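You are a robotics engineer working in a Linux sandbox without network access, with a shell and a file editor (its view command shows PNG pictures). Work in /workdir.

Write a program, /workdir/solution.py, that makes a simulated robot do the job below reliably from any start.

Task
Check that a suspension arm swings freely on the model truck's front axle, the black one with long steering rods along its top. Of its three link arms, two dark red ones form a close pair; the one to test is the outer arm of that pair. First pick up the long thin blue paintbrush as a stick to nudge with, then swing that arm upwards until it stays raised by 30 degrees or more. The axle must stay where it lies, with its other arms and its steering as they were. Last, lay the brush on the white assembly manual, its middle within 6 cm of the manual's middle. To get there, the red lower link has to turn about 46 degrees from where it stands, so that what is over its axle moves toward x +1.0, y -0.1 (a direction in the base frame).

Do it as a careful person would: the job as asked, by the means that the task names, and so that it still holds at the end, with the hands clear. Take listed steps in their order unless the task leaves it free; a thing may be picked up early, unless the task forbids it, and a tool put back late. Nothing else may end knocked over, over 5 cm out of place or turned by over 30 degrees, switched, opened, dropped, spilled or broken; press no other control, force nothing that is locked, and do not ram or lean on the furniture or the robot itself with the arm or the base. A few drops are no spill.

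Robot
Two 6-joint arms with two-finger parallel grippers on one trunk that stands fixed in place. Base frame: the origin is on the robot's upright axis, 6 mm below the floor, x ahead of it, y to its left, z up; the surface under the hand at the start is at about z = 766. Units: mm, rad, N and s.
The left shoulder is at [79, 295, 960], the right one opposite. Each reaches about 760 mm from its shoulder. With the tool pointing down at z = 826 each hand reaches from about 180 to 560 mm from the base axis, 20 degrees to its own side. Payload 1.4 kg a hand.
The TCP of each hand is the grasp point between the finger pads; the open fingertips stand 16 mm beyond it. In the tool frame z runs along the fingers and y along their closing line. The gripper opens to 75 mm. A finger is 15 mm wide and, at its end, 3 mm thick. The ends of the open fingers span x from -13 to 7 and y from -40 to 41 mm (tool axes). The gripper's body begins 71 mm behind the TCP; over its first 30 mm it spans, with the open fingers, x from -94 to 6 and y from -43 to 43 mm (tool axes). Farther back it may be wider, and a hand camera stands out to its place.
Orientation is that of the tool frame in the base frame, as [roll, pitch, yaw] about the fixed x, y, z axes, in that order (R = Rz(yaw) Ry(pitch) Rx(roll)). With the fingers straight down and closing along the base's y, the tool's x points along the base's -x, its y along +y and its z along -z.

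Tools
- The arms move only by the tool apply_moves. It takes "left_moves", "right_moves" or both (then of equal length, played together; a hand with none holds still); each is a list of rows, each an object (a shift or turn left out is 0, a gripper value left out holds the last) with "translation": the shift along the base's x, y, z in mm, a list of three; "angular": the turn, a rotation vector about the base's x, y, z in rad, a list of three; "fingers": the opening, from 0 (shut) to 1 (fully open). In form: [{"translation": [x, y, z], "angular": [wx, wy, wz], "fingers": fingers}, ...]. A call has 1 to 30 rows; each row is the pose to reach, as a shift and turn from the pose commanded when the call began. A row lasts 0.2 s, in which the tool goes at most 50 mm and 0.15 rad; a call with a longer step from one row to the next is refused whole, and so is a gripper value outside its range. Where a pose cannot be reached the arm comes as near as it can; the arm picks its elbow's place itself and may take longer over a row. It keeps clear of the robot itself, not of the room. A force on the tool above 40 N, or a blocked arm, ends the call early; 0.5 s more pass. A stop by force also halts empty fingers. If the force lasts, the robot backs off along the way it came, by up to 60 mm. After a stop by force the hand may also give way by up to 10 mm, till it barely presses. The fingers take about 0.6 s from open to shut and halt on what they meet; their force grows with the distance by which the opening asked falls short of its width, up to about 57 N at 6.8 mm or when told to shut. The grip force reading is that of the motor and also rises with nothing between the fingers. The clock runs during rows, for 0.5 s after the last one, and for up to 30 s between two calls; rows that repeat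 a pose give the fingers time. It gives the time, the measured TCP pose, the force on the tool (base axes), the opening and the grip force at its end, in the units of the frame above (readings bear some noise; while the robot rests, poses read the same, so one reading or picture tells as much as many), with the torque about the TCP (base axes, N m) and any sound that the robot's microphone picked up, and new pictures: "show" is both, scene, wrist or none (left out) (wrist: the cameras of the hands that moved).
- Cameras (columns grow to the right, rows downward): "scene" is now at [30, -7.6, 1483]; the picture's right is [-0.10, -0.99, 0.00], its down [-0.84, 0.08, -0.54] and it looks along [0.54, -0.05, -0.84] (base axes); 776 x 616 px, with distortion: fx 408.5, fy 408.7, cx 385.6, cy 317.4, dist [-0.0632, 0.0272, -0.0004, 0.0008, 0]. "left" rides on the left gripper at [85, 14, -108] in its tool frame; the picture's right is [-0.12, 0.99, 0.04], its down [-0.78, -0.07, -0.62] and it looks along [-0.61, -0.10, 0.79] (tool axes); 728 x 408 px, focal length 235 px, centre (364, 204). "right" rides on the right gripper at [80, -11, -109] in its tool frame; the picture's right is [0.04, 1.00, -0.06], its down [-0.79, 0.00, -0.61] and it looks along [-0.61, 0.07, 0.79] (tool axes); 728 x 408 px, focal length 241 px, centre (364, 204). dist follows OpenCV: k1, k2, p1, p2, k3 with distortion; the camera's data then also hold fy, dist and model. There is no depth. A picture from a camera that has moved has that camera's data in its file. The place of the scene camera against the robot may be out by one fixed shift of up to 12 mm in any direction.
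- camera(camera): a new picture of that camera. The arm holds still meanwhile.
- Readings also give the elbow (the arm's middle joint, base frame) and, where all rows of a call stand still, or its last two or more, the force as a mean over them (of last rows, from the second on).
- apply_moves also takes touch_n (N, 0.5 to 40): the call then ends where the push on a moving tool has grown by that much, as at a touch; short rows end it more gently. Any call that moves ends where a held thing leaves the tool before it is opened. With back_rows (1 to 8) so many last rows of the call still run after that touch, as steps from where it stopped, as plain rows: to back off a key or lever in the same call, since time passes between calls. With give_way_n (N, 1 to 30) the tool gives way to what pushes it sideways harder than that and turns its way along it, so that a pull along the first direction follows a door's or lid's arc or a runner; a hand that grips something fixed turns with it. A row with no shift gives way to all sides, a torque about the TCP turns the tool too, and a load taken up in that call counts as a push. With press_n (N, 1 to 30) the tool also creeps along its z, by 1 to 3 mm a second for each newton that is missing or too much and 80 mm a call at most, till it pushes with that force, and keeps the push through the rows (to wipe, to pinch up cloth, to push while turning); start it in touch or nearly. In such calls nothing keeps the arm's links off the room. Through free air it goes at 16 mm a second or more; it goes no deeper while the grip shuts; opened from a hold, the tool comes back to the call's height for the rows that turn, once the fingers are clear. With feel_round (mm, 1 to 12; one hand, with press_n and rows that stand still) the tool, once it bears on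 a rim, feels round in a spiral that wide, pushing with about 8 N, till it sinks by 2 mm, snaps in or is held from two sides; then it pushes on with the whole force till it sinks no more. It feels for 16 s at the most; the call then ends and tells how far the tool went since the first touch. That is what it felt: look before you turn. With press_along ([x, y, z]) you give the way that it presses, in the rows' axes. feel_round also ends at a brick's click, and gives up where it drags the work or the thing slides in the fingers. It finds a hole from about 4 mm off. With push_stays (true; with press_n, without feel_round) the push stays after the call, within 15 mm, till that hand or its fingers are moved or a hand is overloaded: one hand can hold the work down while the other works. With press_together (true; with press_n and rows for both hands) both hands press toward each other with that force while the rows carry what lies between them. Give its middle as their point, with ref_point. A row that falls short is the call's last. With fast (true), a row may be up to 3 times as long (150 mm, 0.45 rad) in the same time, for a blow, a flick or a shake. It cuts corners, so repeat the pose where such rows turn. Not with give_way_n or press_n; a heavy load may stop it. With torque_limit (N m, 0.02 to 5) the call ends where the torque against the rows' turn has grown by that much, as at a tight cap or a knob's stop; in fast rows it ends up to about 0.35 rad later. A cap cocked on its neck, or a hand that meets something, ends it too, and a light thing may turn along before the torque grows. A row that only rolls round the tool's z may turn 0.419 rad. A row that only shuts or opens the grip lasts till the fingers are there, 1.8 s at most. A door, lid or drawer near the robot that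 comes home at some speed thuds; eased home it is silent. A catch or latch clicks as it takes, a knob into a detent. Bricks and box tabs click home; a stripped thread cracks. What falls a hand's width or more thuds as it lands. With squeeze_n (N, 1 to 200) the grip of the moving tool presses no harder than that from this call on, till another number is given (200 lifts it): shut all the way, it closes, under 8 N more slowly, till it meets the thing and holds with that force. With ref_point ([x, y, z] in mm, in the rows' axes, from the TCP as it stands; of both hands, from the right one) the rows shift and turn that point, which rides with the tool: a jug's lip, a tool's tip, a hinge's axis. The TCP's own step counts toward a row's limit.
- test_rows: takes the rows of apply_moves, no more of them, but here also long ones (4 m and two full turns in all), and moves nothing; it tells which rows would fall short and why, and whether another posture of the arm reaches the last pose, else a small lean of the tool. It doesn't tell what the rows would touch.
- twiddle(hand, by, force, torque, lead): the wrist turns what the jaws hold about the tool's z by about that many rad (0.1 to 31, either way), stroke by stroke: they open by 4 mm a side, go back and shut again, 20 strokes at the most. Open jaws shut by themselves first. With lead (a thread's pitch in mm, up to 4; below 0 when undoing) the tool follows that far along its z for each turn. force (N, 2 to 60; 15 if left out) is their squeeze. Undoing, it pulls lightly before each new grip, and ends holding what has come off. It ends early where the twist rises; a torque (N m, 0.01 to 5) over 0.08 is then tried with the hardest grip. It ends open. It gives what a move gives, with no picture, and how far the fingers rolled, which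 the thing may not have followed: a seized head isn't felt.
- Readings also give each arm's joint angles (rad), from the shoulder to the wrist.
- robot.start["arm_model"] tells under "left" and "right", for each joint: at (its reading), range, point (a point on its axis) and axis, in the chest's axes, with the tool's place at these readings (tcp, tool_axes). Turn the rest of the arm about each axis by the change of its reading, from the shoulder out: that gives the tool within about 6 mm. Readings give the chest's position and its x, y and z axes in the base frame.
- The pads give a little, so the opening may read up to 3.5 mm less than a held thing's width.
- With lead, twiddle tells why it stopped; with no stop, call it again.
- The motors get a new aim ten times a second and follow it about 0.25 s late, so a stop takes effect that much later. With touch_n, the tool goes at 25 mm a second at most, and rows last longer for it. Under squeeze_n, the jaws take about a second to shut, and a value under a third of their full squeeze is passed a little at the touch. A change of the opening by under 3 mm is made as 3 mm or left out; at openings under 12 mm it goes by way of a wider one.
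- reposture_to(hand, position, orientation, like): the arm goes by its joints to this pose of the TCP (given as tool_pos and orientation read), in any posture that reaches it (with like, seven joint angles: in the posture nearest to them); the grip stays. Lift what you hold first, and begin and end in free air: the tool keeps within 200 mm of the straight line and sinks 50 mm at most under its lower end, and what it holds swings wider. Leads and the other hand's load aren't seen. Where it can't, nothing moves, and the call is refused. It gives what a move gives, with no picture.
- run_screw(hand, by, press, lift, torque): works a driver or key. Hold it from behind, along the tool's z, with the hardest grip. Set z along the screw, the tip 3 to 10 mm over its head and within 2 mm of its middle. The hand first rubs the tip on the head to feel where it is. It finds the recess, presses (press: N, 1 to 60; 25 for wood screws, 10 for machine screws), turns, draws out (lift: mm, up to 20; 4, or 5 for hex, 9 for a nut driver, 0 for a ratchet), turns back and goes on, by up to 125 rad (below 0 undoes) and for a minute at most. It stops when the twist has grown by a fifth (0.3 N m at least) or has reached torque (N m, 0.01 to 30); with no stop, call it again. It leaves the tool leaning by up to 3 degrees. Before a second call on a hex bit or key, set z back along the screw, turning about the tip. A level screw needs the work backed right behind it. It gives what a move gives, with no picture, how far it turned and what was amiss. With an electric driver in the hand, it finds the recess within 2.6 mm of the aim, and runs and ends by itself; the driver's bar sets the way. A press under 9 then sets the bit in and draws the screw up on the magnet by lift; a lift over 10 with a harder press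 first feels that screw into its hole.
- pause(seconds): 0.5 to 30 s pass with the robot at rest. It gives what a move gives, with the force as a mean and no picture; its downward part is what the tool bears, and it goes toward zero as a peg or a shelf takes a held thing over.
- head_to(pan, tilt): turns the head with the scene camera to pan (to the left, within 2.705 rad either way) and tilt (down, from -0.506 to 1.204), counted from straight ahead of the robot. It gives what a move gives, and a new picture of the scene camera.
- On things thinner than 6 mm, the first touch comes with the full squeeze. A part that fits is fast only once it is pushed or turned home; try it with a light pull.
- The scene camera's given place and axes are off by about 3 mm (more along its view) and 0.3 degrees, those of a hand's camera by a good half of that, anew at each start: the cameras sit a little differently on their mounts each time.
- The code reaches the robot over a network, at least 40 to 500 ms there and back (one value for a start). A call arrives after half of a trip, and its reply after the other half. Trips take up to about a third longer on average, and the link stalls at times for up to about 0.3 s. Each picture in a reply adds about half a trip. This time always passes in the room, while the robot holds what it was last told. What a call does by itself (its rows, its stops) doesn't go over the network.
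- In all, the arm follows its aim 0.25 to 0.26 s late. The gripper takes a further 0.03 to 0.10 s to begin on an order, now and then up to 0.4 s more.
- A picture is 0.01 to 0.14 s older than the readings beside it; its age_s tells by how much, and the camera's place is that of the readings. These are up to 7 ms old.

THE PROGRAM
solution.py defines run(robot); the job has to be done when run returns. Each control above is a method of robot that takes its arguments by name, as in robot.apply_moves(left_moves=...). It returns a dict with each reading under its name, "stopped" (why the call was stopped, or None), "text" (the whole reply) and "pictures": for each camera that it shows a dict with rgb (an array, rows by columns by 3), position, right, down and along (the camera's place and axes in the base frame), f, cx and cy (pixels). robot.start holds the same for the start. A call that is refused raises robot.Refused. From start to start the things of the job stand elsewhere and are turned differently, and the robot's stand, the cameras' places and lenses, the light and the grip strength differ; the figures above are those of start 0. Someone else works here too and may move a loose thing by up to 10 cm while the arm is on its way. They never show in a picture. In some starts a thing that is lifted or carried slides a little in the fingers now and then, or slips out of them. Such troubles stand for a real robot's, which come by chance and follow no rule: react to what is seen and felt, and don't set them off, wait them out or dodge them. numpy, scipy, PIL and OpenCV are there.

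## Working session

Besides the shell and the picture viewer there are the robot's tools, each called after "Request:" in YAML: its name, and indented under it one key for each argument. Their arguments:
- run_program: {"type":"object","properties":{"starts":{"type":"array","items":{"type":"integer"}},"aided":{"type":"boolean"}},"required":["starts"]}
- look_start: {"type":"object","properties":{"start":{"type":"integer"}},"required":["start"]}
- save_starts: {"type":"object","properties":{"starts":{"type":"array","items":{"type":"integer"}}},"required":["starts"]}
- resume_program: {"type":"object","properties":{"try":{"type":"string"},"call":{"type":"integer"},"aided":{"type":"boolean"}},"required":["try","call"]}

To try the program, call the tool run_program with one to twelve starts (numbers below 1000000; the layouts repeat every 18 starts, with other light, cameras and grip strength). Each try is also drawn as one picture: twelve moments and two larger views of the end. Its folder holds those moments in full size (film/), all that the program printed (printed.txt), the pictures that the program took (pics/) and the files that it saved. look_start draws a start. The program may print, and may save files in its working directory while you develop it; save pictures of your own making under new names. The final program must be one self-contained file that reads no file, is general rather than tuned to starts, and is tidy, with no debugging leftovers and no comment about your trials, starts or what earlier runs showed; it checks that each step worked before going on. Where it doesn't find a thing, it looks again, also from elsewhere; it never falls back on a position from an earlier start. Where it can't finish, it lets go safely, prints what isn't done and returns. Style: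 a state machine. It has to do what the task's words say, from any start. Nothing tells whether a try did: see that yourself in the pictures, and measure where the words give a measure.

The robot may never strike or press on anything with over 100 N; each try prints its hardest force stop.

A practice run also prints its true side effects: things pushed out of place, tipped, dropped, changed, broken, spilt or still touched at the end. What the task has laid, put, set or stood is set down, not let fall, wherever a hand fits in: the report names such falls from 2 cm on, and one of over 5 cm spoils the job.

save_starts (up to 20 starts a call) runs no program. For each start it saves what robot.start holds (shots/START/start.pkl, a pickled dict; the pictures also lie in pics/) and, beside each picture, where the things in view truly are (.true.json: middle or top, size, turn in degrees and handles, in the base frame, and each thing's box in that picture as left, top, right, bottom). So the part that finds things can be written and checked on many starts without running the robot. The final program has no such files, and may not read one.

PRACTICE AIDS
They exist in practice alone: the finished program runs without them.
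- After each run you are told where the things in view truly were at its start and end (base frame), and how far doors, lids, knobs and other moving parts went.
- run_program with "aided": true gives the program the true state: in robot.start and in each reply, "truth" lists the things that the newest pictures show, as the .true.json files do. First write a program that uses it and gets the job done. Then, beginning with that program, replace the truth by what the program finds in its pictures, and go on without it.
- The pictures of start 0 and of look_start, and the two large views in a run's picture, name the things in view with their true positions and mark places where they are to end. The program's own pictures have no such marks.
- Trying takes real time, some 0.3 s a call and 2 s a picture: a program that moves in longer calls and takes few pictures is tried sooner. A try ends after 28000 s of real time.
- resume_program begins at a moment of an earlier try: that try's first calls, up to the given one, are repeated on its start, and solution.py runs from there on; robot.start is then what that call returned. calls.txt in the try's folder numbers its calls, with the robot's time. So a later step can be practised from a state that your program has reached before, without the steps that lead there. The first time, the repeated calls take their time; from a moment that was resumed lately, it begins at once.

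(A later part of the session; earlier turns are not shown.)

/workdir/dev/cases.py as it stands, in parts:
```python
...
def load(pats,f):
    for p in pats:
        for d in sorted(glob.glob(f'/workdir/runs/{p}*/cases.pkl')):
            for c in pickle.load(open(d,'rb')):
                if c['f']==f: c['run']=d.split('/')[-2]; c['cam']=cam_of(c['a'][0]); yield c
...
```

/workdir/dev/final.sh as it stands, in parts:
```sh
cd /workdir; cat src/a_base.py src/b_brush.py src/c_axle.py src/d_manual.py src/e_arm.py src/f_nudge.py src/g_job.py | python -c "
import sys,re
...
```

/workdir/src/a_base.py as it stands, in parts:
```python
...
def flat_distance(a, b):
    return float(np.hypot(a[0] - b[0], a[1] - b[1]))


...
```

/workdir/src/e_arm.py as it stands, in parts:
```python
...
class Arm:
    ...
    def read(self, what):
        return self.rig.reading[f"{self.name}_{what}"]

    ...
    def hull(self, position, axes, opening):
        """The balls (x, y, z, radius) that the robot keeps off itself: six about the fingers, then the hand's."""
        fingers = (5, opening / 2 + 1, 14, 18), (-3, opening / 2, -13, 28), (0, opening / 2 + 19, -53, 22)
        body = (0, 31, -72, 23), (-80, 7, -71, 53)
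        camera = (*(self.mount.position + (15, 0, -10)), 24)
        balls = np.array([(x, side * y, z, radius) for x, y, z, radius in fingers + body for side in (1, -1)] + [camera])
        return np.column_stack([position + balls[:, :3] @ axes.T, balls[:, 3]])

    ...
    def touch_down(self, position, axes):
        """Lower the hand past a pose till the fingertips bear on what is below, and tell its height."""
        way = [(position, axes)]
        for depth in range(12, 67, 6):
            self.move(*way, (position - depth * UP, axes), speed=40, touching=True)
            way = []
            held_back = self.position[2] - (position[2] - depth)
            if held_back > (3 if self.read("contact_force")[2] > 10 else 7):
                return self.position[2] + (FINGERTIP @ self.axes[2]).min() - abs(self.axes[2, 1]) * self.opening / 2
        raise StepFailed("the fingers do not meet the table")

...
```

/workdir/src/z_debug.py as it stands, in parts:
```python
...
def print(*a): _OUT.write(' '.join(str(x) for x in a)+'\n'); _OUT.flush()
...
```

```bash
cd /workdir && cat src/f_nudge.py; cat src/b_brush.py; ls runs/032_start7; cat runs/032_start7/printed.txt | tail -5
```

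```text
# --------------------------------------------------------------------------- nudging the link

LEVER = 53.0                   # how far from the hinge the brush goes under the link
LINK_SIDE = 2.6                # the link's y there
OVERLAP = 6.0                  # how far the point is to go past the link's middle
POINT_RADIUS = 1.5
TOUCH_DISTANCE = 3.9           # between the middle lines of the link and the point when they touch
DIP = 5.0
RIM_HEIGHT = 23.0              # what the brush and the fingers clear beside the axle
CLEAR_HEIGHT = 95.0            # above the raised link
PRESS_ANGLE = 23.0             # degrees by which the table makes the brush pivot, so that it surely touches
LIGHT_SQUEEZE = 10.0           # N; under it the brush pivots easily in the pads
RAISE_TO, RAISED_ENOUGH = 46.0, 35.0           # degrees; the job asks for 30


def cluttered(camera, axle, points):
    """Where something lies on the white mat about the axle, for a grid of points."""
    mat = np.percentile(camera.sample(level_grid((-40, 140), (-120, 60), 0, 6) + axle.origin).mean(axis=2), 80)
    return (camera.sample(points).mean(axis=2) < 0.4 * mat) & (axle.local(points)[..., 0] > -80)


def ways_in(camera, axle, stick_out):
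    """Directions (axle frame) and slopes at which the brush clears what lies beside the link, the freest first."""
    spot = np.array([-LEVER, LINK_SIDE, 3.0])
    steps = np.arange(16.0, stick_out + 36.0)
    ways = []
    for direction in range(240, 276, 5):
        lane = grid(spot, -heading(direction), steps, heading(direction + 90), np.arange(-6.0, 6.1, 2.0))
        taken = cluttered(camera, axle, axle.world(lane)).any(axis=1)
        free = steps[taken.argmax()] if taken.any() else steps[-1]
        slope = np.degrees(np.arctan2(RIM_HEIGHT, free + OVERLAP))
        if free < stick_out + 25:
            slope = max(slope, np.degrees(np.arcsin((RIM_HEIGHT + 7) / stick_out)))
        ways.append((free - 0.4 * abs(direction - 270), direction, float(np.clip(slope, 20, 31))))
    return [way[1:] for way in sorted(ways, reverse=True)]


class AxleView:
    """Keeps the tool's pose in the axle's frame: readings carry it along, the hand's pictures correct it."""

    def __init__(self, arm, axle):
        self.arm, self.frame, self.raised = arm, axle.axes, axle.raised
        self.shift, self.twist = -at_height(axle.origin, arm.table_z) @ axle.axes, np.eye(3)
        self.direction = 270

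    @property
    def position(self):
        return self.arm.position @ self.frame + self.shift

    @property
    def axes(self):
        return self.twist @ self.frame.T @ self.arm.axes

    def for_arm(self, position, axes):
        return self.frame @ (position - self.shift), self.frame @ self.twist.T @ axes

    def picture(self):
        """A new picture, with the camera told in the tool frame."""
        return self.arm.look().in_frame(*self.arm.pose)

    def from_axle(self, camera):
        return camera.in_frame(-self.axes.T @ self.position, self.axes.T)

    def accept(self, seen):
        self.shift = self.shift + seen.local(self.position) - self.position
        self.twist, self.raised = seen.axes.T @ self.twist, seen.raised

    def lookout(self, offset=(0, 0, 0)):
        """The arm's pose over the axle tube from which its camera sees the red links beside the fingers."""
        mount = self.arm.mount
        ray = mount.ray((mount.centre[0], 85))
        axes = tool_axes(self.direction, -20 - np.degrees(np.arctan2(ray[0], ray[2])), -16)
        eye = np.add((15, -15, 15), offset) - 235 * axes @ ray
        return self.for_arm(eye - axes @ mount.position, axes)

    def survey(self):
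        """From above, measure where the axle lies and how far the link is raised."""
        for offset in ((0, 0, 0), (20, -20, 5), (-25, 15, 10), (-100, -10, 10)):
            pose = self.lookout(offset)
            if self.arm.room(*pose) > 0:
                self.arm.move(pose, speed=120)
                guess = Axle(np.zeros(3), np.eye(3), self.raised)
                seen = measure_axle(self.from_axle(self.picture()), guess)
                if seen is not None:
                    self.accept(seen)
                    return self.raised
        raise StepFailed("the hand's camera does not find the red links")


class Nudge(AxleView):
    """Guides the point of the held brush under the link and lifts it, by the hand's own camera.

    The brush pivots in the pads under a light push, so lowering the hand keeps its point down on the table.
    """

    def __init__(self, arm, axle, slant):
        super().__init__(arm, axle)
        self.aim_axes, self.low_slope = self.axes, 0.0
        self.slant, self.stick_out, self.side = slant, 0.0, 0.0
        self.measure_point(self.picture())

    @property
    def point(self):
        return self.position + self.axes @ self.point_in_tool(self.slant)

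    @property
    def slope(self):
        return self.slant - np.degrees(np.arcsin(self.axes[2, 0]))

    def point_in_tool(self, slant):
        return GRIP_POINT + self.stick_out * slanting(slant) + [0.0, self.side, 0.0]

    def keep_above_table(self):
        while self.point[2] < POINT_RADIUS and self.slant > -30:
            self.slant -= 0.2

    def measure_point(self, camera, near_link=False):
        """See how far the point sticks out, unless the link may be hiding it."""
        pixel = held_point(camera, self.slant)
        if pixel is None:
            raise StepFailed("the brush's point does not stick out of the fingers")
        if near_link:
            view = self.from_axle(camera)
            rod = swung(OUTER_RED, self.raised)
            if abs(unit(np.cross(view.ray(pixel), rod[1] - rod[0])) @ (view.position - rod[0])) < 6:
                return
        normal, ray = slanting(self.slant + 90), camera.ray(pixel)
        point = camera.position + ray * ((GRIP_POINT - camera.position) @ normal) / (ray @ normal)
        self.stick_out, self.side = (point - GRIP_POINT) @ slanting(self.slant), point[1]
        if self.stick_out < 42 or not camera.sees(point + 4 * slanting(self.slant)):
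            raise StepFailed("the brush has slid too far in the fingers")

    def observe(self, doubts=(2.0, 0.6, 0.1), swing=0.0):
        """Correct the pose by a picture; `swing` is the angle by which the link has presumably been moved."""
        camera = self.picture()
        seen = fit_axle(self.from_axle(camera), Axle(np.zeros(3), np.eye(3), self.raised + swing), *doubts)
        if seen is None:
            raise StepFailed("the link is not where it should be")
        self.accept(seen)
        self.keep_above_table()
        self.measure_point(camera, near_link=self.point[2] < self.beside_link()[2] + 10)

    def pose(self, point, slope=None):
        """The arm's pose that brings the brush's point to a place; with `slope`, pressed down to that slope."""
        slant = self.slant if slope is None else slope + np.degrees(np.arcsin(self.aim_axes[2, 0]))
        return self.for_arm(point - self.aim_axes @ self.point_in_tool(slant), self.aim_axes)

    def go(self, *poses, **options):
        self.arm.move(*poses, **options)
        if not self.arm.holding:
            raise StepFailed("the brush has slipped out of the fingers")
        self.keep_above_table()

    def face(self, direction, slope):
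        """Take this way in for the brush, and tell whether the arm can work from it."""
        self.direction, self.low_slope = direction, slope
        self.aim_axes = tool_axes(direction, max(self.slant - slope - PRESS_ANGLE, -36.0))
        poses = self.lookout(), self.pose((-LEVER, -OVERLAP, 0), slope), self.pose((-30, -OVERLAP, 50), slope)
        return all(self.arm.room(*pose) > 0.06 for pose in poses)

    def beside_link(self):
        return swung(HINGE + [-LEVER, LINK_SIDE + 10, 1.3], self.raised)

    def land(self):
        """Set the point on the table beside the link.

        The camera cannot tell how far off the point is, so the point comes in along its line of sight.
        """
        spot = self.beside_link()
        back = self.aim_axes @ unit(self.arm.mount.position - self.point_in_tool(self.slant))
        hover = spot + 45 * back + [0, -8, 5]
        self.go(self.pose(at_height(hover, max(hover[2], 75))), self.pose(hover), speed=80)
        self.observe(doubts=(5.0, 2.0, 0.1))
        self.go(self.pose(spot + 20 * back), speed=40)
        self.arm.grip(0, LIGHT_SQUEEZE)
        self.observe()
        ground, slope = at_height(spot, POINT_RADIUS) - heading(90), self.low_slope + 3
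        arc = [self.pose(spot, between) for between in np.linspace(self.slope, slope, 4)]
        self.go(*arc, self.pose(ground, slope), speed=25, touching=True)
        self.observe()
        if self.slope > slope + 2.5:           # the soft arm has given way instead of the brush
            self.go(self.pose(ground, slope - min(self.slope - slope, 8.0)), speed=25, touching=True)
            self.observe()

    def deepest(self):
        """The y to which the point can slide along the table before the sloping brush wedges against the link."""
        slope = np.radians(self.slope)
        depth = ((self.beside_link()[2] - POINT_RADIUS) * np.cos(slope) - TOUCH_DISTANCE) / max(np.sin(slope), 0.1)
        return LINK_SIDE - np.clip(depth, 1.5, OVERLAP)

    def slide_under(self):
        """Slide the point along the table under the link, as the hand sinks a little more."""
        x, link_at, lag = self.beside_link()[0], self.shift[1], 0.0
        for _ in range(8):
            if self.point[1] < max(self.deepest() + 1.5, LINK_SIDE - OVERLAP / 2):
                return
            if self.shift[1] - link_at > 8:
                raise StepFailed("the brush pushes the link aside")
            y = max(self.deepest(), min(self.point[1] - 5.5, LINK_SIDE + 2)) - lag
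            self.go(self.pose((x, y, POINT_RADIUS), max(self.low_slope, self.slope - 2)), speed=18, touching=True)
            lag = np.clip(self.point[1] - y, 0.0, 4.0)
            self.observe()
        raise StepFailed("the brush does not get under the link")

    def lift(self):
        """Carry the link up along its arc, a stretch at a time.

        Where the point has to go farther in, it first dips clear of the link, so as not to push the axle aside.
        """
        start = self.raised
        lever = -self.point[0] / np.cos(np.radians(start))

        def under_link(angle, y, dip=0.0):
            return self.pose((-lever * np.cos(np.radians(max(angle, start))), y,
                              POINT_RADIUS + lever * np.sin(np.radians(angle)) - dip))

        self.arm.grip(0)
        for _ in range(8):
            _, y, z = self.point
            angle = np.degrees(np.arcsin(np.clip((z - POINT_RADIUS) / lever, 0.0, 0.9)))
            if self.raised > RAISE_TO - 4:
                return
            if self.raised < angle - 12:
                raise StepFailed("the link does not follow the brush")
            way, goal = [], angle + np.clip(0.7 * (RAISE_TO - self.raised), 2.5, 15.0)
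            if y > LINK_SIDE - 0.6 * OVERLAP and z > DIP + POINT_RADIUS and self.raised < RAISED_ENOUGH:
                way = [under_link(angle, y, DIP), under_link(angle, LINK_SIDE - OVERLAP, DIP)]
                y = LINK_SIDE - OVERLAP
            self.go(*way, *[under_link(between, y) for between in np.linspace(angle, goal, 4)[1:]], speed=25)
            self.observe(doubts=(2.0, 0.6, 8.0), swing=max(goal - max(angle, start), 0.0))

    def withdraw(self):
        """Draw the point out sideways, so that it can rise without touching the link, and rise."""
        x, y, z = self.point
        if z < self.beside_link()[2] + 10:
            y = max(y, LINK_SIDE + 16)
            self.arm.move(self.pose((x - 3, y, max(z - 2, 3.0))), speed=30, touching=True)
        self.arm.move(self.pose((x - 10, y, CLEAR_HEIGHT)), speed=80)

    def attempt(self):
        """Slide under the link and lift it once. The hand always ends clear of the link."""
        try:
            self.land()
            self.slide_under()
            self.lift()
        finally:
            self.arm.grip(0)
            self.withdraw()

# --------------------------------------------------------------------------- seeing the brush

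BRUSH_LENGTH = 225.0
HANDLE_LENGTH = 162.0          # the blue part, from its point to the ferrule
BRUSH_RADIUS = 4.7


@dataclass
class Brush:
    """A lying brush: the point of its handle and the way from there to the bristles."""
    point: np.ndarray
    along: np.ndarray

    @classmethod
    def centred(cls, middle, pointing):
        """The brush with its middle at a place and its point toward a direction (degrees)."""
        return cls(at_height(middle, 0) + heading(pointing) * BRUSH_LENGTH / 2, -heading(pointing))

    def at(self, distance):
        return self.point + self.along * distance

    def moved_out(self, by):
        """The same brush, so much farther from the robot."""
        return Brush(self.point + by * heading(0), self.along)

    @property
    def middle(self):
        return self.at(BRUSH_LENGTH / 2)


def blueness(rgb):
    return np.maximum(rgb[..., 2] - 0.8 * rgb[..., 0] - 0.4 * rgb[..., 1], 0.0)


def brownness(rgb):
    return rgb[..., 0] - 1.05 * rgb[..., 2]


def trace_brush(camera, middle, along, expected):
    """Follow a blue streak to its ends. Gives the brush and a score, or None if the streak is no brush."""
    steps, across = np.arange(-230.0, 230.0), np.arange(-14.0, 14.1, 0.5)
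    core = np.abs(across) < 7
    for _ in range(2):
        side = np.cross(UP, along)
        points = grid(middle, along, steps, side, across)
        rgb = camera.sample(points)
        in_view = camera.sees(points[:, len(across) // 2])
        blue, brown = [(np.maximum(v - np.percentile(v, 30, axis=1, keepdims=True), 0) * in_view[:, None])[:, core]
                       for v in (blueness(rgb), brownness(rgb))]
        peak = blue.max(axis=1)
        level = np.sort(peak)[-30]
        run = longest_run(peak > max(0.3 * level, 5.0), gap=12)
        if run is None or not 45 < run[1] - run[0] < 1.3 * HANDLE_LENGTH:
            return None
        body = slice(run[0], run[1] + 1)
        weight = np.maximum(blue[body] - 0.15 * level, 0) + 1e-6
        mass = weight.sum(axis=1)
        slope, offset = np.polyfit(steps[body], weight @ across[core] / mass, 1, w=np.sqrt(mass))
        middle, along = middle + side * offset, unit(along + side * slope)

    tuft = ndimage.uniform_filter1d(brown.max(axis=1), 15)
    before = tuft[(steps < steps[run[0]] - 30) & (steps > steps[run[0]] - 75)].max(initial=0)
    after = tuft[(steps > steps[run[1]] + 30) & (steps < steps[run[1]] + 75)].max(initial=0)
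    first, second = [half.mean() for half in np.array_split(mass, 2)]
    vote = (min(after, level) - min(before, level)) / level + 2 * (second - first) / (second + first)
    ends = middle + np.outer(steps[list(run)], along)
    tufted = max(before, after) > 0.4 * level
    if expected is not None:
        if flat_distance(ends.mean(axis=0), expected.middle) > 170 or abs(along @ expected.along) < 0.6:
            return None
        vote += 1.1 * np.sign(along @ expected.along)
    elif not tufted:
        if ends[:, 0].min() > STAND_FRONT + 100:
            return None
        vote -= 0.25 * np.sign(along[0])       # the stand may hide the bristles
    sign = 1 if vote > 0 else -1

    # The robot's own parts hide things from the picture's lower edge up, so the upper end is the one to trust.
    point, ferrule = run[::sign]
    starts = {point: steps[point], ferrule: steps[ferrule] - sign * HANDLE_LENGTH}
    upper, lower = np.array(run)[np.argsort(camera.project(ends)[:, 1])]
    if tufted and expected is None:
        start = starts[ferrule]
    elif in_view[max(upper - 3, 0):upper + 4].all():
        start = starts[upper]
    elif expected is not None:
        start = np.clip((expected.point - middle) @ along, *sorted(starts.values()))
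    else:
        start = starts[lower]
    colour = level + max(before, after)
    if colour < 18:
        return None
    return Brush(middle + along * start, along * sign), colour * min(run[1] - run[0], HANDLE_LENGTH)


def find_brush(camera, z, x_range, y_range, expected=None):
    """The brush as it lies with its axis at height z inside the given ranges, or None."""
    points = level_grid(x_range, y_range, z, 1.5)
    blue = ridges(cv2.GaussianBlur(blueness(camera.sample(points)), (0, 0), 0.8), 13, 13) * camera.sees(points)
    best, best_score = None, 0.0
    for threshold in (9, 20):
        for blob in blobs(blue > threshold, 50):
            middle, along, length, breadth = main_axis(points[blob], blue[blob])
            if 45 < length < 1.3 * HANDLE_LENGTH and breadth < 14:
                traced = trace_brush(camera, middle, along, expected)
                if traced and traced[1] > best_score:
                    best, best_score = traced
    return best


GRIP_POINT = np.array([-9.0, 0.0, 10.5])       # where the pads hold a brush taken off the table (tool frame)


def held_point(camera, slant):
    """The pixel of the handle's point, which should leave the fingers toward x, slanting toward z.

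    The camera is told in the tool frame. None if no thin blue end sticks out there.
    """
    along = slanting(slant)
    steps, across = np.arange(22.0, 125.0, 0.25), np.arange(-14.0, 14.1, 0.25)
    points = grid(GRIP_POINT, along, steps, np.array([0.0, 1.0, 0.0]), across)
    rgb = cv2.GaussianBlur(camera.sample(points), (0, 0), 2.0)
    blue = np.log((rgb[..., 2] + 25) / (rgb[..., 0] + 25))
    blue = (blue - np.maximum(np.median(blue, axis=1, keepdims=True), np.median(blue))) * camera.sees(points)
    level = np.median(blue[:100].max(axis=1))
    shown = blue.max(axis=1) > max(0.25 * level, 0.1)
    run = longest_run(shown, gap=48)
    if level < 0.15 or run is None or steps[run[0]] > 40 or steps[run[1]] < 38:
        return None
    body = slice(run[0], run[1] + 1)
    end = blue[body][shown[body]][-40:]
    if np.median((end > 0.5 * end.max(axis=1, keepdims=True)).sum(axis=1)) * 0.25 > 6.0:
        return None
    weight = np.maximum(blue[body] - 0.2 * level, 0) + 1e-6
    mass = weight.sum(axis=1)
    line = np.polyfit(steps[body], weight @ across / mass, 1, w=np.sqrt(mass))
    return camera.project(GRIP_POINT + along * steps[run[1]] + [0.0, np.polyval(line, steps[run[1]]), 0.0])

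calls.txt
film
film.png
log.pkl
out.txt
pics
printed.txt
solution.py
```

```bash
cd /workdir && cat > dev/stiff.py <<'E'
import glob,re,numpy as np
R=[]
for f in glob.glob('runs/0[123]*/out.txt'):
    for l in open(f):
        m=re.match(r'\s+#\d+ ([lr]) t \S+ at \[(.*?)\] err \[(.*?)\] \[.*?\] F \[(.*?)\]',l)
        if not m: continue
        p=np.array(m[2].split(),float); e=np.array(m[3].split(),float); F=np.array(m[4].split(','),float)
        if p[2]<785 and e[2]>4 and F[2]>3:
            r=np.hypot(p[0]-79,p[1]-(295 if m[1]=='l' else -295)); R.append((r,e[2],F[2]))
R=np.array(R); print(len(R))
for a in range(120,520,25):
    s=R[(R[:,0]>=a)&(R[:,0]<a+25)]
    if len(s): print(a,len(s),'held %.1f F med %.1f max %.1f  N/mm med %.2f max %.2f'%(np.median(s[:,1]),np.median(s[:,2]),s[:,2].max(),np.median(s[:,2]/s[:,1]),(s[:,2]/s[:,1]).max()))
E
python dev/stiff.py; python - <<'E'
import pickle
L=pickle.load(open('/workdir/runs/032_start7/log.pkl','rb'))
for i in (20,21):
    c,a,r=L[i]; print(i,c); 
    for row in a['left_moves']: print('  ',[round(x,1) for x in row['translation']],[round(x,3) for x in row['angular']])
    print(r['text'][:1200])
E
```

```text
736
120 2 held 8.6 F med 13.7 max 13.9  N/mm med 1.60 max 1.72
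170 51 held 8.7 F med 14.5 max 27.3  N/mm med 1.52 max 2.29
195 26 held 8.8 F med 9.4 max 17.8  N/mm med 1.03 max 1.80
220 85 held 8.4 F med 10.5 max 28.4  N/mm med 1.07 max 2.12
245 87 held 8.5 F med 10.1 max 24.1  N/mm med 1.10 max 2.05
270 35 held 8.8 F med 8.7 max 29.9  N/mm med 0.93 max 2.07
295 125 held 9.9 F med 8.3 max 14.4  N/mm med 0.79 max 1.34
320 59 held 8.6 F med 7.2 max 15.1  N/mm med 0.77 max 1.46
345 99 held 8.5 F med 7.2 max 13.1  N/mm med 0.74 max 1.20
370 73 held 8.7 F med 6.4 max 11.2  N/mm med 0.64 max 0.96
395 37 held 9.6 F med 6.4 max 9.0  N/mm med 0.60 max 0.92
420 36 held 9.1 F med 6.1 max 10.2  N/mm med 0.55 max 0.85
445 13 held 13.2 F med 6.1 max 8.4  N/mm med 0.49 max 0.72
470 6 held 12.7 F med 6.1 max 7.2  N/mm med 0.47 max 0.77
20 apply_moves
   [-21.0, 0.0, -0.2] [-0.0, 0.0, -0.0]
   [-45.7, 1.3, -0.7] [0.005, 0.016, 0.0]
   [-45.7, 1.3, -0.7] [0.005, 0.016, 0.0]
t: 36.1
left_tool_pos: [221.9, 198.5, 811.0]
left_orientation: [3.133, 0.005, -1.628]
left_contact_force: [2.7, -1.4, -0.3]
left_ft_torque: [0.03, 0.04, 0.01]
left_grip_width: 4.5
left_grip_force: 58.0
left_joint angles: [0.339, -0.11, 0.0, 2.665, 0.595, 1.573, 1.852]
left_elbow: [52.0, 303.0, 1221.9]
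right_tool_pos: [268.8, -471.2, 978.6]
right_orientation: [-3.14, 0.0, 2.707]
right_contact_force: [2.6, -2.9, 1.4]
right_ft_torque: [-0.05, -0.01, -0.03]
right_grip_width: 75.0
right_grip_force: 0.1
right_joint angles: [-0.649, 0.154, 0.0, 1.663, 1.323, 1.573, -0.215]
right_elbow: [107.8, -337.1, 1221.1]
left joints allow a turn about the tool's z of: [3.491, -0.175]
chest position: [-0.2, -0.1, 960.1]
chest axes: [[1.0, 0.0, 0.0], [0.0, 1.0, 0.0], [0.0, 0.0, 1.0]]
head pan, tilt: [0.0, 0.998]
21 apply_moves
   [-1.8, 0.6, -9.8] [0.004, 0.012, -0.0]
   [-1.3, 0.5, -17.1] [0.004, 0.011, 0.001]
   [-0.8, 0.3, -24.4] [0.003, 0.009, 0.001]
   [-0.6, -1.0, -31.4] [-0.004, 0.009, 0.003]
   [-0.1, -1.2, -38.7] [-0.005, 0.007, 0.003]
   [-0.2, -1.1, -44.7] [-0.005, 0.007, 0.003]
   [-0.3, -1.1, -50.6] [-0.005, 0.007, 0.003]
   [-0.3, -1.1, -50.6] [-0.005, 0.007, 0.003]
t: 38.0
left_tool_pos: [221.2, 195.4, 774.8]
left_orientation: [3.124, -0.008, -1.63]
left_contact_force: [0.0, 0.0, 2.0]
left_ft_torque: [0.01, 0.02, -0.04]
left_grip_width: 4.2
left_grip_force: 58.0
left_joint angles: [0.342, 0.065, 0.0, 2.723, 0.372, 1.559, 1.854]
left_elbow: [95.1, 288.0, 1223.0]
right_tool_pos: [269.1, -471.4, 978.5]
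right_orientation: [-3.138, 0.0, 2.707]
right_contact_force: [0.1, -0.2, -0.4]
right_ft_torque: [-0.02, 0.0, 0.01]
right_grip_width: 75.0
right_grip_force: 0.1
right_joint angles: [-0.649, 0.155, 0.0, 1.663, 1.321, 1.574, -0.215]
right_elbow: [107.8, -337.1, 1221.1]
left joints allow a turn about the tool's z of: [3.142, -0.175]
chest position: [-0.2, -0.1, 960.1]
chest axes: [[1.0, 0.0, 0.0], [0.0, 1.0, 0.0], [0.0, 0.0, 1.0]]
head pan, tilt: [0.0, 0.998]
stops so far: 1, the hardest at 40 N
stopped in row 7 (left hand): the force on the tool passed its limit at 40 N (the readings are from after the stop); the commanded pose is now the measured one
```

```bash
cd /workdir && python - <<'E'
import pickle,numpy as np
L=pickle.load(open('/workdir/runs/032_start7/log.pkl','rb'))
print(L[0][2]['arm_model']['left'])
for i,(c,a,r) in enumerate(L):
    if 'left_tool_pos' in r and r['left_joint angles'][3]>2.55: print(i,r['left_tool_pos'],r['left_joint angles'],r['left_contact_force'])
E
ls runs/032_start7/film; cat runs/032_start7/printed.txt; python - <<'E'
import pickle,numpy as np,glob
R=[]
for f in glob.glob('/workdir/runs/0[123]*/log.pkl'):
    try: L=pickle.load(open(f,'rb'))
    except Exception: continue
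    for i,e in enumerate(L):
        if len(e)!=3: continue
        r=e[2]
        for n in ('left','right'):
            if n+'_tool_pos' in r and r[n+'_joint angles'][3]>2.66: R.append((r[n+'_joint angles'][3],f[14:-8],i,n,r[n+'_tool_pos'],r[n+'_joint angles'],r[n+'_contact_force'],bool(r.get('stopped'))))
for r in sorted(R,reverse=True)[:40]: print(r)
E
```

```text
{'at': [0.15219, 0.21363, 0.0, 1.52297, 1.39295, 1.57708, 0.15184], 'range': [[-2.58309, 3.01942], [-1.53589, 2.05949], [0.0, 0.0], [0.03491, 3.05433], [-1.53589, 1.53589], [0.03491, 3.10669], [-2.05949, 2.05949]], 'point': [[60.0, 300.0, -40.9], [79.8, 296.9, 0.0], [79.8, 296.9, 0.0], [135.1, 288.5, 258.0], [383.7, 250.3, 276.7], [423.6, 244.2, 203.2], [385.0, 250.3, 167.4]], 'axis': [[0.0, 0.0, -1.0], [0.1517, 0.9884, 0.0], [0.0, 0.0, 0.0], [0.1517, 0.9884, 0.0], [0.1517, 0.9884, 0.0], [0.9884, -0.1517, 0.012], [-0.0128, -0.0044, 0.9999]], 'slides': [False, False, False, False, False, False, False], 'tcp': [342.7, 250.9, 35.9], 'tool_axes': [[-0.9999, 0.0004, -0.0128], [0.0003, 1.0, 0.0044], [0.0128, 0.0044, -0.9999]]}
20 [221.9, 198.5, 811.0] [0.339, -0.11, 0.0, 2.665, 0.595, 1.573, 1.852] [2.7, -1.4, -0.3]
21 [221.2, 195.4, 774.8] [0.342, 0.065, 0.0, 2.723, 0.372, 1.559, 1.854] [0.0, 0.0, 2.0]
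22 [223.5, 194.7, 809.4] [0.342, -0.098, 0.0, 2.667, 0.574, 1.559, 1.854] [-0.6, 1.1, -2.2]
00_0s.png
01_20s.png
02_58s.png
03_84s.png
04_110s.png
05_152s.png
06_192s.png
07_265s.png
08_305s.png
09_376s.png
10_430s.png
11_471s.png
(2.756, '020_start88', 412, 'left', [288.6, 200.7, 785.5], [0.286, 0.026, 0.0, 2.756, 0.075, 1.642, 1.792], [-2.0, 1.5, 6.1], True)
(2.754, '020_start88', 411, 'left', [289.6, 200.3, 785.1], [0.3, 0.028, 0.0, 2.754, 0.075, 1.662, 1.817], [-3.8, 2.3, 15.0], False)
(2.723, '032_start7', 21, 'left', [221.2, 195.4, 774.8], [0.342, 0.065, 0.0, 2.723, 0.372, 1.559, 1.854], [0.0, 0.0, 2.0], True)
(2.667, '032_start7', 22, 'left', [223.5, 194.7, 809.4], [0.342, -0.098, 0.0, 2.667, 0.574, 1.559, 1.854], [-0.6, 1.1, -2.2], False)
(2.665, '032_start7', 20, 'left', [221.9, 198.5, 811.0], [0.339, -0.11, 0.0, 2.665, 0.595, 1.573, 1.852], [2.7, -1.4, -0.3], False)
```

```bash
cd /workdir && python - <<'E'
import pickle,numpy as np,glob
L=pickle.load(open('/workdir/runs/020_start88/log.pkl','rb'))
for i in range(408,414):
    r=L[i][2]; print(i,L[i][0],r.get('left_tool_pos'),r.get('left_orientation'),r.get('left_joint angles'),r.get('left_contact_force'),r.get('stopped'))
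R=[]
for f in glob.glob('/workdir/runs/0[123]*/log.pkl'):
    try: L=pickle.load(open(f,'rb'))
    except Exception: continue
    for i,e in enumerate(L):
        if len(e)!=3: continue
        r=e[2]
        for n in ('left','right'):
            if n+'_tool_pos' in r and n+'_moves' in e[1] and r[n+'_joint angles'][3]>2.5: R.append((r[n+'_joint angles'][3],f[14:-8],i,n,r[n+'_tool_pos'],r[n+'_joint angles'],r[n+'_contact_force'],bool(r.get('stopped'))))
        if r.get('stopped') and 'force' in r['stopped']: 
            n='left' if 'left_moves' in e[1] else 'right'; print('STOP',f[14:-8],i,r[n+'_tool_pos'],r[n+'_joint angles'],r['stopped'][:100])
for r in sorted(R,reverse=True)[:40]: print(r)
E
```

```text
408 apply_moves [401.9, 211.5, 903.0] [-2.861, 0.023, -1.616] [0.154, 0.093, 0.0, 2.075, 0.696, 1.621, 1.669] [3.0, 0.0, 0.3] None
409 camera None None None None None
410 apply_moves [284.6, 202.1, 903.5] [-2.859, 0.023, -1.614] [0.3, -0.36, 0.0, 2.459, 0.775, 1.663, 1.812] [2.7, -0.5, 1.0] None
411 apply_moves [289.6, 200.3, 785.1] [-2.843, 0.014, -1.607] [0.3, 0.028, 0.0, 2.754, 0.075, 1.662, 1.817] [-3.8, 2.3, 15.0] None
412 apply_moves [288.6, 200.7, 785.5] [-2.847, 0.005, -1.623] [0.286, 0.026, 0.0, 2.756, 0.075, 1.642, 1.792] [-2.0, 1.5, 6.1] stopped in row 4 (left hand): the force on the tool passed its limit at 43 N (the readings are from after the stop); the commanded pose is now the measured oneTraceback (most recent call last):
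  File "<stdin>", line 4, in <module>
IndexError: list index out of range
```

View /workdir/runs/032_start7/film/03_84s.png

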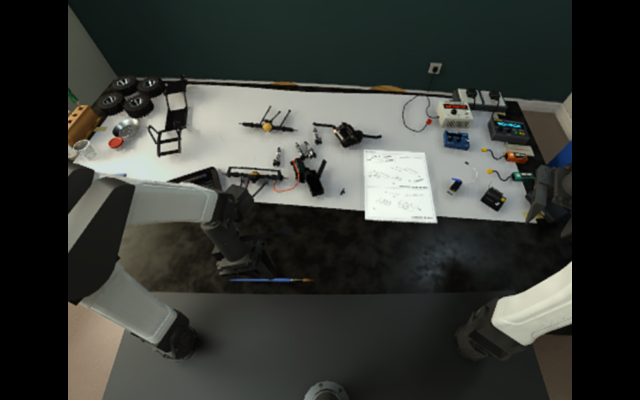

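```bash
cd /workdir && python - <<'E'
import pickle,numpy as np,glob
R=[]
for f in glob.glob('/workdir/runs/0*/log.pkl'):
    try: L=pickle.load(open(f,'rb'))
    except Exception: continue
    for i,e in enumerate(L):
        if len(e)!=3 or not isinstance(e[2],dict): continue
        r=e[2]
        for n in ('left','right'):
            if n+'_tool_pos' in r and n+'_moves' in e[1] and r[n+'_joint angles'][3]>2.5: R.append((r[n+'_joint angles'][3],f[14:-8],i,n[0],r[n+'_tool_pos'],r[n+'_joint angles'],r[n+'_contact_force'],bool(r.get('stopped'))))
        if r.get('stopped') and 'force' in r['stopped']: 
            n='left' if 'left_moves' in e[1] else 'right'; print('STOP',f[14:-8],i,r[n+'_tool_pos'],r[n+'_joint angles'],r['stopped'][:100])
print(len(R))
for r in sorted(R,reverse=True)[:25]: print(*r)
E
tail -12 runs/020_start88/out.txt
```

```text
STOP 020_start88 412 [288.6, 200.7, 785.5] [0.286, 0.026, 0.0, 2.756, 0.075, 1.642, 1.792] stopped in row 4 (left hand): the force on the tool passed its limit at 43 N (the readings are from 
STOP 032_start7 21 [221.2, 195.4, 774.8] [0.342, 0.065, 0.0, 2.723, 0.372, 1.559, 1.854] stopped in row 7 (left hand): the force on the tool passed its limit at 40 N (the readings are from 
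80
2.964 008_start2 15 l [284.8, 232.5, 783.7] [0.442, -0.049, 0.0, 2.964, -0.168, 1.545, -2.042] [0.8, -2.8, -2.6] False
2.937 008_start2 14 l [290.9, 227.7, 792.9] [0.654, 0.019, 0.0, 2.937, -0.176, 1.848, -2.053] [1.1, -2.8, -1.8] False
2.756 020_start88 412 l [288.6, 200.7, 785.5] [0.286, 0.026, 0.0, 2.756, 0.075, 1.642, 1.792] [-2.0, 1.5, 6.1] True
2.754 020_start88 411 l [289.6, 200.3, 785.1] [0.3, 0.028, 0.0, 2.754, 0.075, 1.662, 1.817] [-3.8, 2.3, 15.0] False
2.723 032_start7 21 l [221.2, 195.4, 774.8] [0.342, 0.065, 0.0, 2.723, 0.372, 1.559, 1.854] [0.0, 0.0, 2.0] True
2.667 032_start7 22 l [223.5, 194.7, 809.4] [0.342, -0.098, 0.0, 2.667, 0.574, 1.559, 1.854] [-0.6, 1.1, -2.2] False
2.665 032_start7 20 l [221.9, 198.5, 811.0] [0.339, -0.11, 0.0, 2.665, 0.595, 1.573, 1.852] [2.7, -1.4, -0.3] False
2.632 012_start2 126 l [211.7, 179.0, 775.5] [0.22, 0.239, 0.0, 2.632, 0.354, 1.3, 1.269] [-0.8, 3.8, 16.4] False
2.63 012_start2 105 l [212.0, 179.3, 775.2] [0.225, 0.236, 0.0, 2.63, 0.356, 1.309, 1.274] [-1.8, 4.0, 18.1] False
2.627 012_start2 128 l [211.9, 179.3, 775.5] [0.211, 0.248, 0.0, 2.627, 0.358, 1.29, 1.26] [-0.2, 4.1, 16.3] False
2.627 012_start2 107 l [212.3, 179.3, 775.2] [0.22, 0.243, 0.0, 2.627, 0.36, 1.302, 1.267] [-1.4, 6.2, 18.3] False
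2.625 014_start2 120 l [238.4, 74.7, 778.9] [0.599, 0.267, 0.0, 2.625, 0.005, 1.297, 1.866] [-0.2, 8.9, 19.9] False
2.625 014_start2 118 l [237.7, 75.0, 777.3] [0.613, 0.265, 0.0, 2.625, 0.007, 1.321, 1.869] [-2.1, 13.2, 29.9] False
2.599 012_start2 13 l [222.4, 196.5, 775.4] [0.138, 0.253, 0.0, 2.599, 0.389, 1.323, 1.187] [-1.6, 3.4, 9.1] False
2.597 012_start2 124 l [212.8, 178.4, 807.0] [0.239, 0.082, 0.0, 2.597, 0.531, 1.321, 1.29] [0.3, 1.9, 1.2] False
2.595 012_start2 103 l [212.4, 178.8, 806.5] [0.237, 0.087, 0.0, 2.595, 0.532, 1.321, 1.281] [0.2, 1.2, 2.0] False
2.592 012_start2 14 l [222.4, 197.0, 774.8] [0.124, 0.271, 0.0, 2.592, 0.391, 1.307, 1.171] [-1.6, 9.3, 27.3] False
2.59 014_start2 116 l [238.0, 73.7, 800.4] [0.649, 0.145, 0.0, 2.59, 0.162, 1.379, 1.89] [-0.3, -1.4, 2.4] False
2.588 012_start2 16 l [222.8, 196.8, 775.3] [0.119, 0.272, 0.0, 2.588, 0.394, 1.304, 1.169] [-1.1, 6.3, 16.1] False
2.581 014_start2 144 l [250.9, 123.5, 775.6] [0.799, 0.169, 0.0, 2.581, 0.119, 1.419, -1.11] [-4.7, 4.4, 25.2] False
2.58 014_start2 147 l [251.0, 123.6, 775.9] [0.799, 0.169, 0.0, 2.58, 0.124, 1.419, -1.108] [-4.9, 3.9, 17.8] False
2.58 014_start2 146 l [251.2, 123.9, 775.8] [0.798, 0.169, 0.0, 2.58, 0.124, 1.419, -1.107] [-5.0, 4.3, 17.4] False
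2.559 012_start2 11 l [221.6, 198.0, 809.8] [0.136, 0.106, 0.0, 2.559, 0.581, 1.33, 1.183] [-0.2, -1.9, 1.5] False
2.553 019_start77 25 l [286.4, 140.5, 763.5] [0.278, 0.368, 0.0, 2.553, 0.12, 1.258, 1.868] [3.0, -0.1, -2.2] False
2.553 019_start77 24 l [286.2, 140.4, 763.3] [0.278, 0.37, 0.0, 2.553, 0.12, 1.257, 1.868] [3.4, -0.6, -5.1] False
   #407 pic left
   #408 l t 767.8 at [401.9 211.5 903. ] err [-0.3 -0.3  0. ] [ 0.2 -0.1  0.1] F [3.0, 0.0, 0.3] w 4.5 54.6 B [401.0, 273.0, 908.0] yaw 91.0 z [864.0, 953.0] L 46.9 [514.0, 235.0, 773.0] 0.04
   #409 pic left
survey tip [-102.6  -72.9  104.2] slope 21 raised 0.1 out 61.0 TRUE tip [-108.5  -70.3   99. ] slope 22 raised 47.7
raise_link: the hand's camera does not find the red links
STATE give_up
   #410 l t 771.3 at [284.6 202.1 903.5] err [0.2 0.3 0.5] [-0.  -0.1  0.1] F [2.7, -0.5, 1.0] w 4.5 54.6 B [283.0, 264.0, 908.0] yaw 92.0 z [863.0, 954.0] L 46.9 [514.0, 235.0, 773.0] 0.04
   #411 l t 775.4 at [289.6 200.3 785.1] err [ 5.2 -1.5  5.4] [-0.6 -1.   0.5] F [-3.8, 2.3, 15.0] w 4.5 54.9 B [293.0, 267.0, 773.0] yaw 88.0 z [764.0, 782.0] L 46.9 [514.0, 235.0, 773.0] 0.04
   #412 l t 776.9 at [288.6 200.7 785.5] err [ 4.2 -1.1 17.8] [-1.1 -0.8 -0.4] F [-2.0, 1.5, 6.1] w 4.5 55.4 B [293.0, 267.0, 772.0] yaw 87.0 z [764.0, 781.0] L 46.9 [514.0, 235.0, 773.0] 0.04
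give_up: the left arm was stopped: stopped in row 4 (left hand): the force on the tool passed its limit at 43 N (the readings are from after the stop); the commanded pose is now the measured one
Not done: the outer red arm is not raised by 30 degrees.
Not done: the brush does not lie on the manual.
```

```bash
cd /workdir && python - <<'E'
import json,glob
for s in range(0,58):
    try: T=json.load(open(glob.glob(f'shots/{s}/pics/*scene*.true.json')[0]))
    except Exception as e: print(s,e); continue
    T=T if isinstance(T,list) else T.get('things',T)
    for t in T:
        c=t.get('centre') or t.get('top')
        if c and c[0]<430 and abs(c[1])<620 and 'brush' not in t['name']: print(s,t['name'],c,t.get('size'),t.get('yaw'),t.get('foot_top_z'))
E
```

```text
1 assembly manual [418.0, -288.0, 762.0] [216.0, 279.0, 6.0] 175.0 [759.0, 765.0]
1 manual page [418.0, -288.0, 765.0] None None None
2 red lower link [424.0, 327.0, 765.0] None None None
2 tool case [416.0, 458.0, 766.0] [116.0, 158.0, 19.0] -76.0 [757.0, 775.0]
2 tool case lid [416.0, 455.0, 762.0] None None None
2 bit handle [413.0, 491.0, 773.0] [13.0, 13.0, 91.0] 104.0 [765.0, 780.0]
2 upper case spine [401.0, 520.0, 764.0] None None None
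13 link bracket [423.0, -47.0, 770.0] [21.0, 12.0, 10.0] -107.0 [765.0, 775.0]
19 assembly manual [418.0, -288.0, 762.0] [216.0, 279.0, 6.0] 175.0 [759.0, 765.0]
19 manual page [418.0, -288.0, 765.0] None None None
20 red lower link [424.0, 327.0, 765.0] None None None
20 tool case [416.0, 458.0, 766.0] [116.0, 158.0, 19.0] -76.0 [757.0, 775.0]
20 tool case lid [416.0, 456.0, 762.0] None None None
31 link bracket [423.0, -47.0, 770.0] [21.0, 12.0, 10.0] -107.0 [765.0, 775.0]
37 assembly manual [418.0, -288.0, 762.0] [216.0, 279.0, 6.0] 175.0 [759.0, 765.0]
37 manual page [418.0, -288.0, 765.0] None None None
38 red lower link [424.0, 327.0, 765.0] None None None
38 tool case [416.0, 458.0, 766.0] [116.0, 158.0, 19.0] -76.0 [757.0, 775.0]
49 link bracket [423.0, -47.0, 770.0] [21.0, 12.0, 10.0] -107.0 [765.0, 775.0]
55 assembly manual [418.0, -288.0, 762.0] [216.0, 279.0, 6.0] 175.0 [759.0, 765.0]
56 red lower link [424.0, 327.0, 765.0] None None None
```

View /workdir/runs/032_start7/film/00_0s.png

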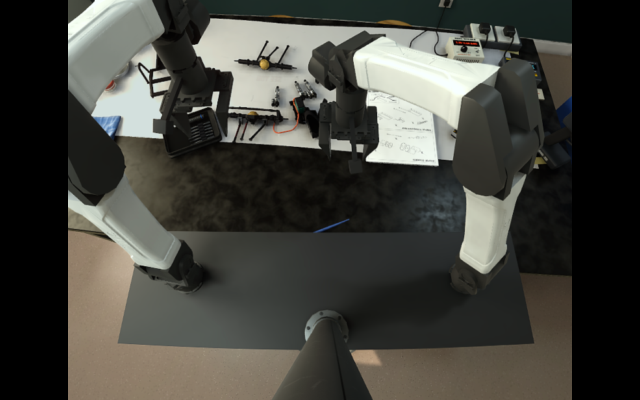

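```bash
cd /workdir && cat dev/ed.py && python - <<'E'
import sys; sys.path.insert(0,'dev')
s=open('src/e_arm.py').read()
old='''        way = [(position, axes)]
        for depth in range(12, 67, 6):
'''
new='''        way = [(position, axes)]
        give = np.clip((flat_distance(position, self.base) - 170) / 10, 0, 12)         # a folded arm is stiff
        for depth in np.arange(give, 67, 6):
'''
assert old in s; s=s.replace(old,new)
old='''        balls = np.array([(x, side * y, z, radius) for x, y, z, radius in fingers + body for side in (1, -1)] + [camera])
'''
new='''        pairs = [(x, side * y, z, radius) for x, y, z, radius in fingers + body for side in (1, -1)]
        balls = np.array([*pairs, camera])
'''
assert old in s; s=s.replace(old,new)
open('src/e_arm.py','w').write(s)
E
grep -n -B6 -A3 "left the tool" runs/032_*/out.txt | cut -c1-260
```

```text
def sub(p,*pairs):
    p='/workdir/src/'+p; s=open(p).read()
    for a,b in pairs:
        assert s.count(a)==1,(p,a,s.count(a)); s=s.replace(a,b)
    open(p,'w').write(s)
def between(p,a,b,new):
    p='/workdir/src/'+p; s=open(p).read(); i=s.index(a); j=s.index(b,i) if b else len(s)
    open(p,'w').write(s[:i]+new+s[j:])
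runs/032_start14/out.txt-143-   #141 l t 296.5 at [244.6 -42.2 805. ] err [-0.   2.7 -2.1] [0.7 0.5 0.6] F [-2.2, 6.1, -0.3] w 36.0 0.0 B [258.0, -58.0, 762.0] yaw -86.0 z [757.0, 767.0] L -0.8 [549.0, 259.0, 764.0] 0.09
runs/032_start14/out.txt-144-   #142 pic left
runs/032_start14/out.txt-145-   #143 l t 298.9 at [244.6 -47.1 774.6] err [ 2.3 -2.   7.5] [-0.5 -0.2 -0. ] F [0.2, 0.4, 3.7] w 36.0 0.1 B [258.0, -58.0, 762.0] yaw -86.0 z [757.0, 767.0] L -0.8 [549.0, 259.0, 764.0] 0.09
runs/032_start14/out.txt-146-   #144 pic left
runs/032_start14/out.txt-147-   #145 l t 300.3 at [245.2 -47.1 774.8] err [0.6 0.  8.2] [ 0.1 -0.1  0. ] F [1.8, -5.0, 3.5] w 35.9 0.0 B [258.0, -58.0, 762.0] yaw -86.0 z [757.0, 767.0] L -0.8 [549.0, 259.0, 764.0] 0.09
runs/032_start14/out.txt-148-   #147 l t 304.1 at [246.7 -44.6 808.9] err [ 0.1  3.1 -5.5] [ 0.7  0.4 -0. ] F [0.5, 0.4, -0.2] w 0.0 45.8 B [260.0, -53.0, 762.0] yaw -87.0 z [756.0, 768.0] L -0.8 [549.0, 259.0, 764.0] 0.09
runs/032_start14/out.txt:149:FAIL pick_up the left arm was stopped: stopped in row 5 (left hand): the held thing left the tool; the commanded pose is now the measured one
runs/032_start14/out.txt-150-STATE recover
runs/032_start14/out.txt-151-STATE look_round
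runs/032_start14/out.txt-152-   #148 l t 310.1 at [267.8 468.8 980. ] err [-2.2 -1.2  0. ] [0.4 0.1 0.1] F [2.4, 2.0, 0.8] w 0.0 46.0 B [260.0, -53.0, 762.0] yaw -87.0 z [756.0, 768.0] L -0.8 [549.0, 259.0, 764.0] 0.09
--
runs/032_start3/out.txt-74-   #73 l t 156.5 at [207.7  87.2 807.5] err [-1.4  1.3 -0.3] [ 0.1  0.4 -0. ] F [-0.6, 0.1, 1.6] w 35.9 0.0 B [199.0, 103.0, 766.0] yaw 103.0 z [759.0, 774.0] L -0.8 [512.0, 346.0, 769.0] -0.01
runs/032_start3/out.txt-75-   #74 pic left
runs/032_start3/out.txt-76-   #75 l t 159.2 at [209.7  83.9 781.4] err [-0.6 -1.4 13.6] [ 0.  -0.1  0.2] F [-0.1, -0.4, 11.6] w 35.9 0.0 B [199.0, 103.0, 766.0] yaw 103.0 z [759.0, 774.0] L -0.8 [512.0, 346.0, 769.0] -0.01
runs/032_start3/out.txt-77-   #76 pic left
runs/032_start3/out.txt-78-   #77 l t 160.9 at [209.7  83.9 781.6] err [0.  0.  8.2] [0. 0. 0.] F [0.2, -0.5, 7.9] w 35.9 0.1 B [199.0, 103.0, 766.0] yaw 103.0 z [759.0, 774.0] L -0.8 [512.0, 346.0, 769.0] -0.01
runs/032_start3/out.txt-79-   #79 l t 164.9 at [223.2  82.4 818.7] err [ 0.9 -0.7 -0.9] [0.1 0.  0. ] F [0.2, 0.6, -2.3] w 0.0 43.5 B [212.0, 95.0, 766.0] yaw 105.0 z [758.0, 774.0] L -0.8 [512.0, 346.0, 769.0] -0.01
runs/032_start3/out.txt:80:FAIL pick_up the left arm was stopped: stopped in row 6 (left hand): the held thing left the tool; the commanded pose is now the measured one
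runs/032_start3/out.txt-81-STATE recover
runs/032_start3/out.txt-82-STATE look_round
runs/032_start3/out.txt-83-   #80 l t 170.7 at [270.4 469.3 978.5] err [ 0.4 -0.7 -1.5] [-0.1  0.3  0.1] F [-3.5, -1.6, -1.5] w 0.0 43.0 B [212.0, 95.0, 766.0] yaw 105.0 z [756.0, 775.0] L -0.8 [512.0, 346.0, 769.0] -0.01
```

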